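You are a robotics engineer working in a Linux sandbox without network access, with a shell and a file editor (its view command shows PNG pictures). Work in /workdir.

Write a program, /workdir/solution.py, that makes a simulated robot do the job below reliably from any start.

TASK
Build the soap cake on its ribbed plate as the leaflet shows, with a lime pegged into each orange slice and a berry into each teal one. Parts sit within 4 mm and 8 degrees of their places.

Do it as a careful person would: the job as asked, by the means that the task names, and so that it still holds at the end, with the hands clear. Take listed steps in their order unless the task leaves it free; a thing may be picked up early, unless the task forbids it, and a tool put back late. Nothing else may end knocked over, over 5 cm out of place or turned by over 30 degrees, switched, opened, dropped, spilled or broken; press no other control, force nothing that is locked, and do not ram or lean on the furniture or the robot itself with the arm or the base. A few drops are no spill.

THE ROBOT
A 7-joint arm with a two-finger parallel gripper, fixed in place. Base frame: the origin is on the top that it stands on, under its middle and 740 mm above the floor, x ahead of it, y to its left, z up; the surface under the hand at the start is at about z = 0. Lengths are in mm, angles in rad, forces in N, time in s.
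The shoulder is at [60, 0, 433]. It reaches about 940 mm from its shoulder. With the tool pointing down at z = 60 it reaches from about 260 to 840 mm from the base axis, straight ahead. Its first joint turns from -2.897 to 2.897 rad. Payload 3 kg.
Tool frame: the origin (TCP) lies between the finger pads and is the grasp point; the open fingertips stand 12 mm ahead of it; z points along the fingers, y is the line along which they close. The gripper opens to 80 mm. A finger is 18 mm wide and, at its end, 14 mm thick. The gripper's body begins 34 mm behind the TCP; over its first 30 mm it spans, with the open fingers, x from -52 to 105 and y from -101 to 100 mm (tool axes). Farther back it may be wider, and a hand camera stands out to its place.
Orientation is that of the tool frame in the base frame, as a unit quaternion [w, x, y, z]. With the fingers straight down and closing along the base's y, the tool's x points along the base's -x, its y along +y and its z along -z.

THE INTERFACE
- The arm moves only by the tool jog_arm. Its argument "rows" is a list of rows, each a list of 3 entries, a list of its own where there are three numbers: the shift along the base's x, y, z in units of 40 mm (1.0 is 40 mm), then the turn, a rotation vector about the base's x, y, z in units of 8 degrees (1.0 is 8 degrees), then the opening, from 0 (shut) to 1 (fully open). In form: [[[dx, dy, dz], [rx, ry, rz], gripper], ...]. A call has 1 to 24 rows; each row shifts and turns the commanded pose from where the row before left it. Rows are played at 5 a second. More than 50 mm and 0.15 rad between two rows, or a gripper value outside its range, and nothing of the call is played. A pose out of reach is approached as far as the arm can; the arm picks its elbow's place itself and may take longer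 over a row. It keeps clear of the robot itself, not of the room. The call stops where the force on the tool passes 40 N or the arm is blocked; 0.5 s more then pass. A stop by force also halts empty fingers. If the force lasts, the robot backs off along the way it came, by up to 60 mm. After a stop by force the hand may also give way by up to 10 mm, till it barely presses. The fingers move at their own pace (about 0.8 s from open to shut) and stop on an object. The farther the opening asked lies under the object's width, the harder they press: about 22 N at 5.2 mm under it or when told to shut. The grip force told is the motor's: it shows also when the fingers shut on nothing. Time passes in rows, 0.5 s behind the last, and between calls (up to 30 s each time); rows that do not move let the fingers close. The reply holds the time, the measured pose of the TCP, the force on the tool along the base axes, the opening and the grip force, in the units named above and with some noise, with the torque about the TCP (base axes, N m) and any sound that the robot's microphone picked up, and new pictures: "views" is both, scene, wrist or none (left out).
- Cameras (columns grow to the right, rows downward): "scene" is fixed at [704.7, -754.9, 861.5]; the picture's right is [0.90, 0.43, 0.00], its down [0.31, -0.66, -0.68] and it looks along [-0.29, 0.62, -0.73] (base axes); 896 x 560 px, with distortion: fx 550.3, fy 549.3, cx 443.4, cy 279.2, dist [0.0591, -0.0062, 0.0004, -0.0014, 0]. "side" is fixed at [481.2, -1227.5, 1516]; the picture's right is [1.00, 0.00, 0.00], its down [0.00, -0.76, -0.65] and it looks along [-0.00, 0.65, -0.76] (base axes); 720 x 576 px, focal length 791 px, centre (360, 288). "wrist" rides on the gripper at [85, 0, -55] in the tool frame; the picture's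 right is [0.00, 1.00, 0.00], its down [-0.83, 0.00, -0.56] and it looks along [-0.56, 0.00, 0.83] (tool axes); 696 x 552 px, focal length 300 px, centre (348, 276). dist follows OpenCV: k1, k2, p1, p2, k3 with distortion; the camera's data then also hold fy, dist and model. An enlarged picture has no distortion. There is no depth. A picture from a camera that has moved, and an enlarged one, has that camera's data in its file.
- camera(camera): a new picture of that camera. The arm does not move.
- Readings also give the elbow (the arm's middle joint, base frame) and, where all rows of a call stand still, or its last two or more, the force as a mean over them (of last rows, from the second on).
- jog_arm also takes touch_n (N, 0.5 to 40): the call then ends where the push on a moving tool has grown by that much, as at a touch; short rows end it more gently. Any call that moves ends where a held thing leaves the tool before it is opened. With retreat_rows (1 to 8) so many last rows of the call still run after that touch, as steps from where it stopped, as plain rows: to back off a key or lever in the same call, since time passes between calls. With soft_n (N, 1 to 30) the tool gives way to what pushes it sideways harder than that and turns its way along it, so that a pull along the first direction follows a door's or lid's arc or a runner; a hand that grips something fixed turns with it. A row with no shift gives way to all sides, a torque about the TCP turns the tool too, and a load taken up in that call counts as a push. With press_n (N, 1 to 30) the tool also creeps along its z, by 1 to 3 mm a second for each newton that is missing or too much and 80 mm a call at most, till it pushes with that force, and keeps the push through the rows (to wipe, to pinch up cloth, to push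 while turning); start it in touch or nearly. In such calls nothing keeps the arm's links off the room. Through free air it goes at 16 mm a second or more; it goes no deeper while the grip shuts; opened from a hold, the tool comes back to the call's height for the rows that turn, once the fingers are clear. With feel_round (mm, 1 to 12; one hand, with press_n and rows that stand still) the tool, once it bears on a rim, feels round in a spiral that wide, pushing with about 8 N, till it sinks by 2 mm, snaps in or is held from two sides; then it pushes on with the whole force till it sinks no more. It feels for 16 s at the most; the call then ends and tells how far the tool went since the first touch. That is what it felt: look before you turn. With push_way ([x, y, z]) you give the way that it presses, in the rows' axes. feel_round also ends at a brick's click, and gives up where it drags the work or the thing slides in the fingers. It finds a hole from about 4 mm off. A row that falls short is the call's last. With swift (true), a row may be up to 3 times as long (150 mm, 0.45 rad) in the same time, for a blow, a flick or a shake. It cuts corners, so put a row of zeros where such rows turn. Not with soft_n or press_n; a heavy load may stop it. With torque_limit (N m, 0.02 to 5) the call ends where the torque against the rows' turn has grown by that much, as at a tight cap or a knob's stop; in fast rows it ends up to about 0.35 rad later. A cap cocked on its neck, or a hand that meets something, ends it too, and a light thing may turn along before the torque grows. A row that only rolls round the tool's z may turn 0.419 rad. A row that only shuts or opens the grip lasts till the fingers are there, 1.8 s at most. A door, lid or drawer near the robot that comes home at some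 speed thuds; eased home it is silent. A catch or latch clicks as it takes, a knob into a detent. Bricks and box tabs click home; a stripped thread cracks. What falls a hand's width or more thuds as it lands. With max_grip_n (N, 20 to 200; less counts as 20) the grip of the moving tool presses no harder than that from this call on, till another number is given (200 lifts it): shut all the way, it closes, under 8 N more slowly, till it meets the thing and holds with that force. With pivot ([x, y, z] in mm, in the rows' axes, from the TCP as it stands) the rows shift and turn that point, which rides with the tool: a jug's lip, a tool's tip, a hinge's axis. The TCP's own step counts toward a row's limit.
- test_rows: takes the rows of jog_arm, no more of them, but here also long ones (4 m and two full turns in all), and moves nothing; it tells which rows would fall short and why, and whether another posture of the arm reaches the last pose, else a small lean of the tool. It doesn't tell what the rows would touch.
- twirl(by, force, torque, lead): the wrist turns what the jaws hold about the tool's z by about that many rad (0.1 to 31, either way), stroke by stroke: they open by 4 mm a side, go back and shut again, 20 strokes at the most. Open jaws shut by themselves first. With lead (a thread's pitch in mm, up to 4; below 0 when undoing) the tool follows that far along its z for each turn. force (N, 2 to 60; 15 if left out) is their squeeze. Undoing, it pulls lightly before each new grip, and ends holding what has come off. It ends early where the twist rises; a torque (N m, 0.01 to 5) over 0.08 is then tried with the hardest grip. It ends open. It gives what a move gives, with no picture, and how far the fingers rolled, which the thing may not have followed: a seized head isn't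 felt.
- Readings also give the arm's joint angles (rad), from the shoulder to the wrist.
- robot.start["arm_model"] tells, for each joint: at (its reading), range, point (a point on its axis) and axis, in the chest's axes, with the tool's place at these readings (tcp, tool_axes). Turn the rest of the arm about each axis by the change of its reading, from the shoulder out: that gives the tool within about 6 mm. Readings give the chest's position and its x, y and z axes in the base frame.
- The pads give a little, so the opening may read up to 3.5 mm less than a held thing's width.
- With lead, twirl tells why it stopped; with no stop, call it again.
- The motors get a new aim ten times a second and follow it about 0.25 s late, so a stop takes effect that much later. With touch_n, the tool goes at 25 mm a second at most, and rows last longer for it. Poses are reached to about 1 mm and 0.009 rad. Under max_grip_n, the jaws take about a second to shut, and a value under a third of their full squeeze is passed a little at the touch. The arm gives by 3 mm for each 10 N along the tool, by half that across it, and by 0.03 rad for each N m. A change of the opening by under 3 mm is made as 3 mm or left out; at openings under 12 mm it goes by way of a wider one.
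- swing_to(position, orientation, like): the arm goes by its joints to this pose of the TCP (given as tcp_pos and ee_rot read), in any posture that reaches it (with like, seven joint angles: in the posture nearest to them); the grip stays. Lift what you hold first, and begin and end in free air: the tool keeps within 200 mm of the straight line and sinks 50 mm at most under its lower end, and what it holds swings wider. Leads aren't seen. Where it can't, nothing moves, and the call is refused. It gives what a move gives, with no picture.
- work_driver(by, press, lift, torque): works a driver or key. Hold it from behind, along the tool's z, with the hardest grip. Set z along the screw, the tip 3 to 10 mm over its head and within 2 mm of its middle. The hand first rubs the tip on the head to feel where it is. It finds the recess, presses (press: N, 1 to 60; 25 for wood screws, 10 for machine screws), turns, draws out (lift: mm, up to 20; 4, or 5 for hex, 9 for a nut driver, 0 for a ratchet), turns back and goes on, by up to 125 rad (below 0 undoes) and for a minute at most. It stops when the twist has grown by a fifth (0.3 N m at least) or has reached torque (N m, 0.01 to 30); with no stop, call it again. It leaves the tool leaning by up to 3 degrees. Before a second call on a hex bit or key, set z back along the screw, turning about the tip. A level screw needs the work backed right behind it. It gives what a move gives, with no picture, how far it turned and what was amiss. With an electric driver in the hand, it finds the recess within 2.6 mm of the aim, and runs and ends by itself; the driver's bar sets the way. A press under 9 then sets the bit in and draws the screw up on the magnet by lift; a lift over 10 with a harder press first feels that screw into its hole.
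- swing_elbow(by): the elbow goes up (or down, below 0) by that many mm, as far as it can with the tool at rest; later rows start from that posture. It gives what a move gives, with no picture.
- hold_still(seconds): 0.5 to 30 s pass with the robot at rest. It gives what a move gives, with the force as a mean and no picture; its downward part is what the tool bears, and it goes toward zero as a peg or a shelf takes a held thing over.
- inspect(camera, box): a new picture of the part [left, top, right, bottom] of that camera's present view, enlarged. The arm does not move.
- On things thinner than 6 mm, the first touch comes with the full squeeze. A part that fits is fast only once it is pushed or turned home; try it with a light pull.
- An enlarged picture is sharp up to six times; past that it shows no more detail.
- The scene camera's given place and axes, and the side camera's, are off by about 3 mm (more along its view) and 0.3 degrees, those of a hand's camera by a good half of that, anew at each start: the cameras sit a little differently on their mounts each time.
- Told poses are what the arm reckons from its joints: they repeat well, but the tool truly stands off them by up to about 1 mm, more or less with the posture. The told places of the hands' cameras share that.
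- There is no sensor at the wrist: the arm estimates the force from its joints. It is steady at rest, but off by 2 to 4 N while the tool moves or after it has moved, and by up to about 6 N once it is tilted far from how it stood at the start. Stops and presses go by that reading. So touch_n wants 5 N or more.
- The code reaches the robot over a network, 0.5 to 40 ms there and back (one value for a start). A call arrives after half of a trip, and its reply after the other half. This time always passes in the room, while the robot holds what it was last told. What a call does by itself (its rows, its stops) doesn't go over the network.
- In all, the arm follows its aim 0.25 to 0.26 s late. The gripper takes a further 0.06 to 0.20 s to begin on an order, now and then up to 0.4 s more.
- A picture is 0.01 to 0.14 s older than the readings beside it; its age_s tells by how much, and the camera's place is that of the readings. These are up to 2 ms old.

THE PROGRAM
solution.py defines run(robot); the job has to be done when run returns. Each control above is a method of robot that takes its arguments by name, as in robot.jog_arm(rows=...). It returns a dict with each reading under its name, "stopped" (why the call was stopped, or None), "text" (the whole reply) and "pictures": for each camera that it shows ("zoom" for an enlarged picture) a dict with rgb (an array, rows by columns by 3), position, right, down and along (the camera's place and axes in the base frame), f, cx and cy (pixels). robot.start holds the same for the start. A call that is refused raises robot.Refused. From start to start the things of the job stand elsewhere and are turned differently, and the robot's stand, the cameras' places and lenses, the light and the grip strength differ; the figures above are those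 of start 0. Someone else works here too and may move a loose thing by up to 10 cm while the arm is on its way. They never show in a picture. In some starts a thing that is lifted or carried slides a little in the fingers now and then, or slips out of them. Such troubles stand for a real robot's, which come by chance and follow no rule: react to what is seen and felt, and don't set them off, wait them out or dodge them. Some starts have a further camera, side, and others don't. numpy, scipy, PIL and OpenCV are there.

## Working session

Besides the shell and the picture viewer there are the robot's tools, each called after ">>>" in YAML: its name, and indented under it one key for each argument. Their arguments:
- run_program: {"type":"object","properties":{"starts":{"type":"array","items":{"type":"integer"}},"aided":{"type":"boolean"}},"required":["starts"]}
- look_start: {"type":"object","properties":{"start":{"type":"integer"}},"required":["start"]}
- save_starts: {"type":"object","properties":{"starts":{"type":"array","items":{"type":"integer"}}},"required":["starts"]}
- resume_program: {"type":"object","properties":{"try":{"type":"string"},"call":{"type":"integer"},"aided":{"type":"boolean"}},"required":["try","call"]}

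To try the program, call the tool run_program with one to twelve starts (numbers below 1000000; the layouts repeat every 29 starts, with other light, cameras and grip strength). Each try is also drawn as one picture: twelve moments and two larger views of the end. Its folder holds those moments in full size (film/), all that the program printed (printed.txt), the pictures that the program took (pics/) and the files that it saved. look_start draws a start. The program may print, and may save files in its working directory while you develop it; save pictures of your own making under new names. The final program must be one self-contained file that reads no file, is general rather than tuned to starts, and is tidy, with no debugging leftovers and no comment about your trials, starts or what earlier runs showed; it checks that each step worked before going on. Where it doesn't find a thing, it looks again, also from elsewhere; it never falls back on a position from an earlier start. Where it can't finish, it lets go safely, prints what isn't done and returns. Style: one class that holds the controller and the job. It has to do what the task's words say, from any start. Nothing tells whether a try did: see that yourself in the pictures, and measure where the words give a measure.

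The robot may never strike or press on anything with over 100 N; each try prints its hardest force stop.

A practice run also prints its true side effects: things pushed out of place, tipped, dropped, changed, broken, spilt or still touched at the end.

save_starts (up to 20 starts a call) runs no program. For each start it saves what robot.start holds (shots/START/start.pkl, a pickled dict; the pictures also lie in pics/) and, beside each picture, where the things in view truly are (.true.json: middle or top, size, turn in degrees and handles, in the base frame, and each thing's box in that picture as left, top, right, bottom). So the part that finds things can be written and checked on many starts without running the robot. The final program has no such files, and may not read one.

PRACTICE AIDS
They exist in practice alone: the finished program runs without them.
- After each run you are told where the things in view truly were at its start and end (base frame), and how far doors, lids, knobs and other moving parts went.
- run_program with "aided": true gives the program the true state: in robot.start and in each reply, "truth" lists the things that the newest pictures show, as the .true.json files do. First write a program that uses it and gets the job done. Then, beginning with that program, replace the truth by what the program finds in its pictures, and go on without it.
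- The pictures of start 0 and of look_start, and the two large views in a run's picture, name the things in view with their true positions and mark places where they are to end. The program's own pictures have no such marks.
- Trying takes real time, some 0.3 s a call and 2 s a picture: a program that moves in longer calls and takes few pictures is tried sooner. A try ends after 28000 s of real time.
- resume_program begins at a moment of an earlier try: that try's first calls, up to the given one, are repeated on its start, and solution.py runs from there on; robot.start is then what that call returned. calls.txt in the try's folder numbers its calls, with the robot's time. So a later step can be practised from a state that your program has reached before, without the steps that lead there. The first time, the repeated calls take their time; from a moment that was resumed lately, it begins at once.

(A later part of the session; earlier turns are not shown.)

```bash
cd /workdir; cat src/2_vision.py | sed -n '1,330p'
```

```text
# ---------------------------------------------------------------- pictures

def make_view(picture, gains=1.0):
    rgb = np.ascontiguousarray(picture["rgb"])
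    focal, cx, cy = picture["f"], picture["cx"], picture["cy"]
    if np.any(picture.get("dist", 0)):
        lens = np.array([[focal, 0, cx], [0, picture.get("fy", focal), cy], [0, 0, 1]])
        rgb = cv2.undistort(rgb, lens, np.array(picture["dist"], float), None,
                            np.array([[focal, 0, cx], [0, focal, cy], [0, 0, 1]]))
    image = np.minimum(cv2.GaussianBlur((rgb * gains).astype(np.float32), (0, 0), 0.7), 255)
    told = frame(picture["right"], picture["down"], picture["along"], picture["position"])
    return Record(image=np.round(image).astype(np.uint8), told=told, camera=told, focal=focal,
                  centre=np.array([cx, cy]), tool=None, opening=None, masks={}, outlines={})


def project(view, points):
    """Pixels and depths of points."""
    local = (points - view.camera[:3, 3]) @ view.camera[:3, :3]
    depth = np.maximum(local[..., 2], 1e-3)
    return local[..., :2] / depth[..., None] * view.focal + view.centre, depth


def in_picture(view, pixels, border=2):
    return ((pixels > border) & (pixels < np.array(view.image.shape[1::-1]) - 1 - border)).all(-1)


def sample(image, pixels):
    """An image's values at a 2D array of pixels."""
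    pixels = np.clip(pixels, -1e4, 1e4).astype(np.float32)
    return cv2.remap(image, pixels[..., 0], pixels[..., 1], cv2.INTER_LINEAR,
                     borderMode=cv2.BORDER_REPLICATE).astype(np.float32)


def hand_boxes(opening):
    fingers = [(x, sorted(side * (np.array(y) + opening / 2)), z) for x, y, z in FINGER_BOXES for side in (1, -1)]
    return np.array(fingers + list(BODY_BOXES[:2]), float)


def behind_hand(view, points):
    """Which points the hand hides from its own camera."""
    if view.tool is None:
        return np.zeros(len(points), bool)
    back = np.linalg.inv(view.tool)
    eye = carry(back, view.camera[:3, 3])
    boxes = hand_boxes(view.opening) + [-0.5, 0.5]
    ends = (boxes - eye[:, None]) / (carry(back, points) - eye + 1e-9)[:, None, :, None]
    enter, leave = ends.min(-1).max(-1), ends.max(-1).min(-1)
    return ((enter < leave) & (enter < 1) & (leave > 0)).any(1)


def uncovered(view):
    """Image that is 1 where the hand does not stand in the picture."""
    free = np.ones(view.image.shape[:2], np.uint8)
    if view.tool is not None:
        for box in hand_boxes(view.opening) + [-2, 2]:
            pixels, depth = project(view, carry(view.tool, skin(box, 30)))
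            cv2.fillConvexPoly(free, cv2.convexHull(pixels[depth > 10].astype(np.int32)), 0)
    return free


def colour_mask(view, kind):
    if kind not in view.masks:
        hue_low, hue_high, pale, strong, dark = COLOURS[kind]
        hue, saturation, value = cv2.split(cv2.cvtColor(view.image.astype(np.float32) / 255, cv2.COLOR_RGB2HSV))
        mask = ((hue - hue_low) % 360 <= hue_high - hue_low) & (saturation > pale) & (saturation < strong)
        mask = (mask & (value > dark)).astype(np.uint8)
        for operation in (cv2.MORPH_OPEN, cv2.MORPH_CLOSE):
            mask = cv2.morphologyEx(mask, operation, np.ones((3, 3)))
        view.masks[kind] = mask
    return view.masks[kind]


def outline(view, kind):
    """Evenly spaced sub-pixel points on the borders of a colour, with their outward normals."""
    if kind not in view.outlines:
        mask = colour_mask(view, kind)
        contours = [c[:, 0] for c in cv2.findContours(mask, cv2.RETR_EXTERNAL, cv2.CHAIN_APPROX_NONE)[0] if len(c) > 12]
        pixels = np.concatenate(contours + [np.empty((0, 2), int)])[:60000:2]
        pixels = pixels[in_picture(view, pixels, 4)]
        normals = np.empty((0, 2))
        if len(pixels):
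            soft = cv2.GaussianBlur(mask.astype(np.float32), (0, 0), 2.5)
            slope = np.stack([cv2.Sobel(soft, -1, 1, 0), cv2.Sobel(soft, -1, 0, 1)], -1)
            normals = -unit(slope[pixels[:, 1], pixels[:, 0]])
            offsets = np.arange(-4, 5.1, 0.5)
            profile = sample(view.image, pixels[:, None] + offsets[:, None] * normals[:, None])
            outside = profile[:, -3:].mean(1)
            contrast = profile[:, :3].mean(1) - outside
            share = np.einsum("ntc,nc->nt", profile - outside[:, None], contrast) / (length(contrast)[:, None] ** 2 + 1)
            pixels = pixels + normals * (offsets[0] - 0.25 + 0.5 * np.clip(share, 0, 1).sum(1))[:, None]
        view.outlines[kind] = pixels, normals
    return view.outlines[kind]


# ---------------------------------------------------------------- fitting shapes to outlines

def silhouette_gaps(view, kind, pose, pixels):
    """For picture points: their distance (mm) outside a shape's silhouette, its normal and its 3D point there."""
    gaps, normals = np.full(len(pixels), np.inf), np.zeros((len(pixels), 2))
    points = np.zeros((len(pixels), 3))
    for piece in SHAPES[kind]:
        corners = carry(pose, piece)
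        flat = project(view, corners)[0]
        first = cv2.convexHull(flat.astype(np.float32), returnPoints=False)[:, 0]
        second = np.roll(first, -1)
        edges = flat[second] - flat[first]
        outward = unit(edges[:, ::-1] * [1, -1])
        distance = pixels @ outward.T - (outward * flat[first]).sum(1)
        side, distance = distance.argmax(1), distance.max(1)
        share = ((pixels - flat[first[side]]) * edges[side]).sum(1) / (length(edges[side]) ** 2 + 1e-9)
        on_edge = corners[first[side]] + np.clip(share, 0, 1)[:, None] * (corners[second] - corners[first])[side]
        nearer = distance < gaps
        gaps[nearer], normals[nearer], points[nearer] = distance[nearer], outward[side[nearer]], on_edge[nearer]
    return gaps * project(view, points)[1] / view.focal, normals, points


def nearby_outline(view, kind, pose, slack):
    """Up to some 200 outline points round a shape, and how many pixels of outline each stands for."""
    pixels, normals = outline(view, kind)
    centre, depth = project(view, middle(kind, pose))
    scale = depth / view.focal
    near = np.flatnonzero(length(pixels - centre) * scale < 1.3 * REACH[kind] + slack)
    stride = len(near) // 200 + 1
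    return Record(view=view, pixels=pixels[near[::stride]], normals=normals[near[::stride]], spacing=2.2 * stride,
                  scale=scale)


def trust(sigmas, axes=np.eye(4), lever=(0, 0, 0)):
    """Information matrix for a pose: shifts (mm) and turns (degrees) along and about the given axes.

    The shifts are those of the point that lies by a lever off the part's middle."""
    motion = np.eye(6)
    motion[:3, 3:] = np.cross(np.eye(3), lever).T
    basis = motion.T @ np.kron(np.eye(2), axes[:3, :3])
    return basis @ np.diag((np.array(sigmas, float) * np.repeat([1, DEG], 3)) ** -2) @ basis.T


def fit(views, kind, pose, information, slack=6.0):
    """Moves a shape onto the outlines in the views. Returns its pose and the share of its rim that they bear out."""
    start, pose, data = pose, pose.copy(), [nearby_outline(view, kind, pose, slack) for view in views]
    finest = 0.9 if kind == "cream" else 0.45
    # The arm's told poses are a little off, so each of several views may shift by itself.
    wobble, firmness = np.zeros((len(data), 3)), 1.5 if len(data) > 1 else 1e4
    for scale in np.r_[np.geomspace(slack, finest, 9), [finest] * 3]:
        centre = middle(kind, pose)
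        matrix = np.eye(6 + wobble.size) * firmness
        matrix[:6, :6] = information
        pull = matrix @ np.r_[middle(kind, start) - centre, turn_between(pose, start), -wobble.ravel()]
        for index, d in enumerate(data):
            gaps, normals, points = silhouette_gaps(d.view, kind, shift(wobble[index]) @ pose, d.pixels)
            usable = ((normals * d.normals).sum(1) > (0.0 if scale > 3 else 0.6)) & ~behind_hand(d.view, points)
            weights = usable * d.spacing * d.scale / (1 + (gaps / scale) ** 2) ** 2 / (1.5 * scale ** 2)
            lean = -(normals * (d.pixels - d.view.centre)).sum(1) / d.view.focal
            push = np.c_[normals, lean] @ d.view.camera[:3, :3].T
            jacobian = np.c_[push, np.cross(points - centre, push), np.kron(np.arange(len(data)) == index, push)]
            matrix += jacobian.T @ (weights[:, None] * jacobian)
            pull += jacobian.T @ (weights * gaps)
            d.explained = d.spacing * (usable * np.exp(-0.5 * (gaps / (1.6 * finest)) ** 2)).sum()
        step = np.linalg.solve(matrix, pull)
        pose = shift(centre + step[:3]) @ turn(step[3:6]) @ shift(-centre) @ pose
        wobble += step[6:].reshape(-1, 3)
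    hulls = [cv2.convexHull(project(view, carry(pose, CORNERS[kind]))[0].astype(np.float32)) for view in views]
    return pose, np.mean([d.explained / cv2.arcLength(hull, True) for d, hull in zip(data, hulls)])


def fit_in_hand(view, kind, pose):
    """The pose of a held part: about as it was, unless it fits clearly better slid, swung or rolled."""
    axes, pads = upright_axes(view.tool), carry(view.tool, PAD_MIDDLE)
    lever, rolls = pads - middle(kind, pose), kind == "lime"
    firm, support = fit([view], kind, pose, trust([1, 0.4, 0.6, 3 if rolls else 1, 2, 1], axes, lever), 3.0)
    if kind == "berry":
        # Its body hides its peg, and its round outline tells neither depth nor swing.
        return firm
    slips = [(0, 0, 0), (4, 0, 0), (9, 0, 0), (2, 15, 0), (2, -15, 0)] + [(0, 0, 12), (0, 0, -12)] * rolls
    guesses = [shift(pads - Z * drop) @ turn(axes[:3, :2] @ (roll, swing), DEG) @ shift(-pads) @ pose
               for drop, swing, roll in slips]
    loose = trust([3, 0.6, 5, 6 if rolls else 1, 8, 1], axes, lever)
    fits = [fit([view], kind, guess, loose, 4.0) for guess in guesses]
    return max(fits + [(firm, support + 0.06)], key=lambda pair: pair[1])[0]


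def find_hole(view, place, axes=np.eye(4), search=6.0):
    """The middle of a dark peg hole near a place on a flat face, or None."""
    ticks = np.arange(-search - 6, search + 6, 0.25)
    patch = place + lattice(ticks, ticks, [0]) @ axes[:3, :3].T
    pixels = project(view, patch)[0]
    if not in_picture(view, pixels).all():
        return None
    value = sample(view.image, pixels.reshape(len(ticks), -1, 2)).max(-1)
    dark = (value < 0.68 * np.median(value)) & ~behind_hand(view, patch).reshape(value.shape)
    dark = cv2.morphologyEx(dark.astype(np.uint8), cv2.MORPH_OPEN, np.ones((5, 5)))
    for contour in cv2.findContours(dark, cv2.RETR_EXTERNAL, cv2.CHAIN_APPROX_NONE)[0]:
        (column, row), radius = cv2.minEnclosingCircle(contour)
        if abs(radius / 4 - HOLE_RADIUS) < 0.7 and cv2.contourArea(contour) > 0.6 * np.pi * radius ** 2:
            return place + axes[:3, :2] @ (ticks[0] + np.array([row, column]) / 4)
    return None


def centre_of_colour(views, kind, place):
    """The middle of the space near a place that shows a kind's colour in most views."""
    ticks = np.arange(-54, 55, 3)
    space = (place + lattice(ticks, ticks, ticks)).reshape(len(ticks), -1, 3)
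    votes = sum(sample(colour_mask(view, kind), project(view, space)[0]) for view in views) * (space[..., 2] > 0)
    inside = space[votes > votes.max() - 0.5]
    for radius in (1.5, 1.1, 1.0, 1.0):
        distance = length(inside - place)
        place = inside[distance < max(radius * REACH[kind], distance.min() + 10)].mean(0)
    return place


def recognise(views, kind, place):
    """The best pose for a part of this kind near a place, whichever way it rests, and its support."""
    place, fits = centre_of_colour(views, kind, place), []
    for rest in RESTS[kind]:
        for heading in steps(1 if abs(rest[2, 2]) > 0.99 and kind in ROUND else 8):
            guess = shift(place) @ turn(Z, heading) @ rest @ shift(-MIDDLE[kind])
            fits.append(fit(views, kind, guess, trust([10, 10, 10, 6, 6, 30]), 12.0))
        fits.sort(key=lambda pair: -pair[1])
        if fits[0][1] > 0.8:
            break
    # A part may lean on an edge.
    guesses = [turned_in_place(kind, fits[0][0], axis * 14 * DEG) for axis in ring(1, 0, 6) if fits[0][1] < 0.8]
    pose, support = max((fit(views, kind, guess, trust([10, 10, 10, 30, 30, 30]), 4.0)
                         for guess in guesses + [pair[0] for pair in fits[:2]]), key=lambda pair: pair[1])
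    if kind in HOLES:
        flipped = pose @ shift(Z * HOLES[kind][2]) @ turn(X, np.pi)
        pose = max(pose, flipped, key=lambda option: hole_evidence(views, kind, option))
    if tilt(pose) < 7 * DEG:
        level = turned_in_place(kind, pose, np.cross(pose[:3, 2], Z))
        return fit(views, kind, level, trust([3, 3, 3, 0.01, 0.01, 10]), 2.0)[0], support
    rolls = pose @ turn(Z, steps(360 if kind in ROUND else 2 if kind == "lime" else 1))
    return rolls[rolls[:, 2, 0].argmin()], support


def blanked(view, parts):
    """A view with the given parts painted over."""
    image = view.image.copy()
    for part in parts:
        for piece in SHAPES[part.kind]:
            pixels, depth = project(view, carry(part.pose, piece + 1.5 * unit(piece - piece.mean(0))))
            if depth.min() > 10:
                cv2.fillConvexPoly(image, cv2.convexHull(np.clip(pixels, -1e4, 1e4).astype(np.int32)), (0, 0, 0))
    return Record(**{**vars(view), "image": image, "masks": {}, "outlines": {}})


def locate_hole(views, place, doubt):
    """A level hole's place from its sight lines and an estimate with these doubts (mm); None if no view shows it."""
    matrix = np.diag(np.array(doubt, float) ** -2)
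    pull, sightings = matrix @ place, 0
    for view in views:
        seen = find_hole(view, place)
        if seen is not None:
            ray = unit(seen - view.camera[:3, 3])
            across = (np.eye(3) - np.outer(ray, ray)) / 0.25 ** 2
            matrix, pull, sightings = matrix + across, pull + across @ seen, sightings + 1
    return np.linalg.solve(matrix, pull) if sightings else None


def hole_evidence(views, kind, pose):
    """Counts up where a view shows the hole that this pose puts before it, and down where it shows a bare face."""
    place, evidence = carry(pose, HOLES[kind]), 0.1 * pose[2, 2]
    for view in views:
        if unit(view.camera[:3, 3] - place) @ pose[:3, 2] > 0.3:
            pixels = project(view, place + ring(2, 0, 6)[None] @ pose[:3, :3].T)[0]
            bare = sample(colour_mask(view, kind), pixels).mean()
            evidence += 3 if find_hole(view, place, pose, 3.0) is not None else -np.round(bare)
    return evidence


# ---------------------------------------------------------------- maps of the table top

def top_view(views, images, centre, half, cell, z):
    """The images laid on a level plane round a centre and averaged (rows along x), and how many show each cell."""
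    ticks = np.arange(-half, half + cell / 2, cell)
    plane = lattice(centre[0] + ticks, centre[1] + ticks, [z]).reshape(len(ticks), -1, 3)
    total, count = np.zeros((2,) + plane.shape[:2], np.float32)
    for view, image in zip(views, images):
        pixels = project(view, plane)[0]
        shown = in_picture(view, pixels) * sample(uncovered(view), pixels)
        total += shown * sample(image.astype(np.float32), pixels)
        count += shown
    return Record(value=total / np.maximum(count, 1), count=count, plane=plane, cell=cell)


def brightness(view):
    """Logarithm of a view's brightness."""
    return np.log(view.image.mean(-1) + 8)


def find_plate(views):
    """Roughly where a bright disc of the plate's size lies on a dark ground, or None."""
    score = 0
    for view in views:
        top = top_view([view], [brightness(view)], (0, 0), 1000, 5, RIB_TOP)
        contrasts = []
        for inner, outer in zip(ring(78 / 5, 0, 24), ring(112 / 5, 0, 24)):
            (a, seen_a), (b, seen_b) = ([np.roll(m, -np.round(spot[:2]).astype(int), (0, 1))
                                         for m in (top.value, top.count)] for spot in (inner, outer))
            contrasts.append(np.clip(a - b, -0.7, 0.7) * seen_a * seen_b)
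        score = score + np.mean(contrasts, 0)
    score = cv2.GaussianBlur(score, (0, 0), 2)
    return top.plane.reshape(-1, 3)[score.argmax()] * [1, 1, 0] if score.max() > 0.25 else None


def find_rectangle(top, size, guess, play):
    """The pose of the rectangle of this size whose inside stands out most from its outside in a top view."""
    half = np.array(size) / 2
    along = np.linspace(-0.95, 0.95, 40)
    rim = np.concatenate([np.c_[along, np.full(40, side)][:, ::order] for side in (1, -1) for order in (1, -1)])
    outward = np.c_[np.trunc(rim), np.zeros(len(rim))]
    rim = np.c_[rim * half, np.zeros(len(rim))]
    best, headings = shift(guess), steps(120)[:60]
    for step, width in ((play / 6, 14), (4, 7), (1, 3), (0.4, 2.5)):
        ticks = np.arange(-6, 7) * step
        options = (best @ turn(Z, headings)[:, None] @ shift(lattice(ticks, ticks, [0]))).reshape(-1, 4, 4)
        cells = [(carry(options, rim + side * width * outward) - top.plane[0, 0])[..., 1::-1] / top.cell
                 for side in (-1, 1)]
        shown = np.minimum(*[sample(top.count, c) for c in cells]) >= 1
        contrast = np.clip(sample(top.value, cells[0]) - sample(top.value, cells[1]), -0.8, 0.8)
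        best, headings = options[(contrast * shown).sum(1).argmax()], np.arange(-6, 7) * step / (2 * half[0])
    return best


def find_spots(views, kind, centre):
    """Places round a centre where the views agree on a patch of a kind's colour and size, the clearest first."""
    radius = {"lime": 6, "berry": 7, "cream": 11}.get(kind, 18)
    scores, planes = [], []
    for z in (12, 26, 40) if kind in TOPPINGS else (35,):
        top = top_view(views, [colour_mask(view, kind) for view in views], centre, 640, 3, z)
        inner, outer = (cv2.GaussianBlur(top.value, (0, 0), size / 3) for size in (0.6 * radius, 3 * radius))
```

```bash
cd /workdir; tail -22 runs/031_start184/log.txt | cut -c1-150; grep survey runs/031_start184/log.txt; cd tmp; python st.py 031 184#173 184#169 184#172 184#175
```

```text
  2238   descend  to 0.0 short 0.2 err [ 0.  -0.3] 0.3deg F [ 1.8 -2.2 -1.3] 
  2239   closed 30.9 23.0
  2243   fit check_load cream #228 d [0.8 0.1 0.4] r [ 0.1 -1.  -0. ] sup 0.68
  2246   fit check_load cream #229 d [0.  0.  0.1] r [-0.1 -1.  -0. ] sup 0.71
  2246   hole measure_holes #230 [-0.2 -0.3 -0. ]
  2250   descend [467.  85.  96.] lean 2 cam 2 sl 0 to 0.8 short 12.7 err [ 0.6 -0.2] 0.3deg F [ 2.3 -0.4 -0.7] STOP
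  2252   fit check_load cream #231 d [-0.  -0.   0.1] r [-0.  -0.4 -0. ] sup 0.70
  2254   descend [469.  85.  96.] lean 2 cam 2 sl 0 to 0.8 short 12.5 err [-0.1  0.3] 0.4deg F [0.5 0.1 0.8] STOP
  2256   fit check_load cream #232 d [-0.1  0.  -0. ] r [-0.1 -0.5 -0. ] sup 0.72
  2260   descend [465.  84.  96.] lean 3 cam 3 sl 0 to 0.8 short 1.4 err [ 0.2 -0.3] 0.4deg F [ 1.9 -1.8  2.7] 
  2263   fit confirm cream #233 d [0.  0.1 0.1] r [ 0.3  0.3 -0.4] sup 0.95
  2263 INSPECT
  2278   fit inspect lime #234 d [-0.2  0.  -0.1] r [-0.2 -0.5  0.1] sup 0.85
  2278   fit inspect lime #235 d [-0.2  0.   0. ] r [ 0.3 -1.1  0.2] sup 0.85
  2278   fit inspect lime #236 d [ 0.1 -0.2 -0.1] r [ 1.5  2.4 -0.1] sup 0.93
  2278   fit inspect lime #237 d [-0.  -0.1 -0. ] r [0.8 1.2 0.4] sup 0.83
  2278   fit inspect berry #238 d [-0.1  0.2 -0. ] r [1.  0.1 4.5] sup 0.86
  2278   fit inspect berry #239 d [ 0.  -0.  -0.4] r [-1.8 -0.2  2.9] sup 0.89
  2278   fit inspect berry #240 d [-0.1  0.1 -0.1] r [ 0.1 -0.7  0.6] sup 0.86
  2278   fit inspect berry #241 d [ 0.  -0.2 -0.4] r [-0.7 -1.8  2.5] sup 0.88
  2278   fit inspect cream #242 d [-0.4 -0.4  0.4] r [ 0.2 -0.9 -2.9] sup 0.91
  2278 ### The cake is complete.
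   127 survey 18 plate [465.9  86. ] corr [-1.9  0.7 -2.6] gains [1.  1.1 1.2]
```

View /workdir/tmp/m0.png

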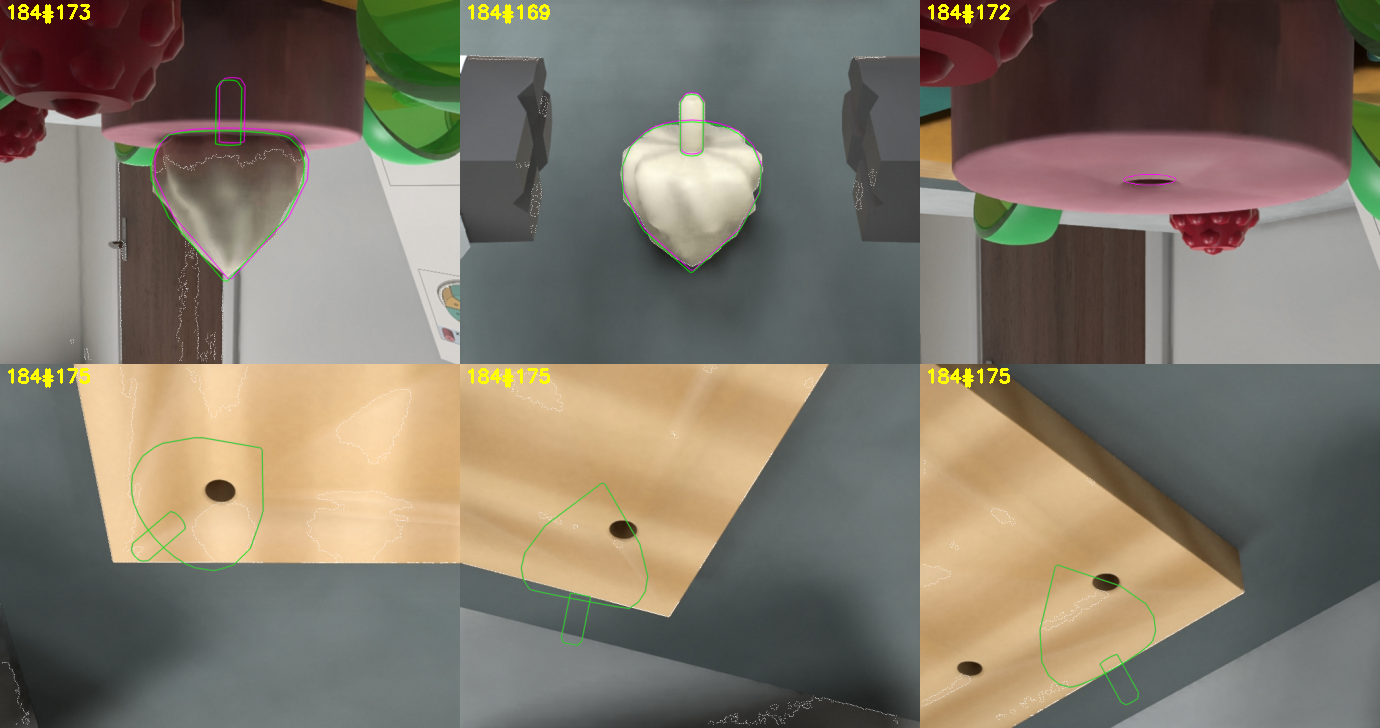

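```bash
cd /workdir; sed -n '323,350p' src/2_vision.py; python tmp/lg.py 031 184 -a 1950 2240 | grep -v "fit inspect\|REFUSED" | cut -c1-150 | head -60
```

```text
def find_spots(views, kind, centre):
    """Places round a centre where the views agree on a patch of a kind's colour and size, the clearest first."""
    radius = {"lime": 6, "berry": 7, "cream": 11}.get(kind, 18)
    scores, planes = [], []
    for z in (12, 26, 40) if kind in TOPPINGS else (35,):
        top = top_view(views, [colour_mask(view, kind) for view in views], centre, 640, 3, z)
        inner, outer = (cv2.GaussianBlur(top.value, (0, 0), size / 3) for size in (0.6 * radius, 3 * radius))
        scores.append((inner - outer) * (top.count > 1.5))
        planes.append(top.plane)
    scores, planes = np.array(scores).ravel(), np.array(planes).reshape(-1, 3)
    order = np.flatnonzero(scores > 0.25)
    places, spots = planes[order[np.argsort(-scores[order])]], []
    while len(places):
        spots.append(places[0])
        places = places[length((places - places[0])[:, :2]) > 1.2 * REACH[kind]]
    return spots


def plate_colour(views, centre):
    spots = centre + lathe([(radius, PLATE_FLOOR) for radius in range(10, 80, 5)])[None]
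    return np.median(np.concatenate([sample(view.image, project(view, spots)[0])[0] for view in views]), 0)


def rib_heading(views, centre):
    """The heading of a sector's middle, from the gold ribs on either side of it."""
    spots = np.stack([centre + ring(radius, RIB_TOP - 0.7, 720) for radius in np.arange(42, 78, 2)])
    phase = 0
 2009 rec cream [292. -98.8 29.1] t116 h66 sup 0.28 n3 #218
 2009 ### Setback: not found yet: cream.
 2009 SEARCH [708. 241. 0.] {'cream': 1}
 2063 rec cream [311.1 -34. 12.4] t106 h-170 sup 0.25 n3 #219
 2063 rec cream [427.6 25.3 22.5] t61 h70 sup 0.24 n4 #220
 2063 ### Setback: not found yet: cream.
 2063 SEARCH [ 308. -151. 0.] {'cream': 1}
 2114 rec cream [426.6 144.6 32. ] t97 h-0 sup 0.21 n3 #221
 2114 rec cream [216.1 -71.8 19.8] t65 h-65 sup 0.20 n4 #222
 2114 ### Setback: not found yet: cream.
 2114 SEARCH [368. 187. 0.] {'cream': 1}
 2175 rec cream [274.2 -96.2 42.3] t59 h-13 sup 0.19 n3 #223
 2175 rec cream [486.5 3.5 34.6] t110 h172 sup 0.24 n4 #224
 2175 ### Setback: not found yet: cream.
 2175 SEARCH [648. -98. 0.] {'cream': 1}
 2227 rec cream [465.6 84. 93.5] t7 h-27 sup 0.59 n3 #225
 2227 PICK cream [465.6 84. 93.5] t7 h-27 cost 0.2 w32/58 [466. 84. 97.] lean 7 cam 7 sl -0 -> [466. 86. 70.] t0 l0 0s #226 call 1704
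 2232 fit reach_for cream #227 d [-0.3 0.7 -0. ] r [ 0. -0. -1.] sup 0.91
 2238 descend to 0.0 short 0.2 err [ 0. -0.3] 0.3deg F [ 1.8 -2.2 -1.3]
 2239 closed 30.9 23.0
```

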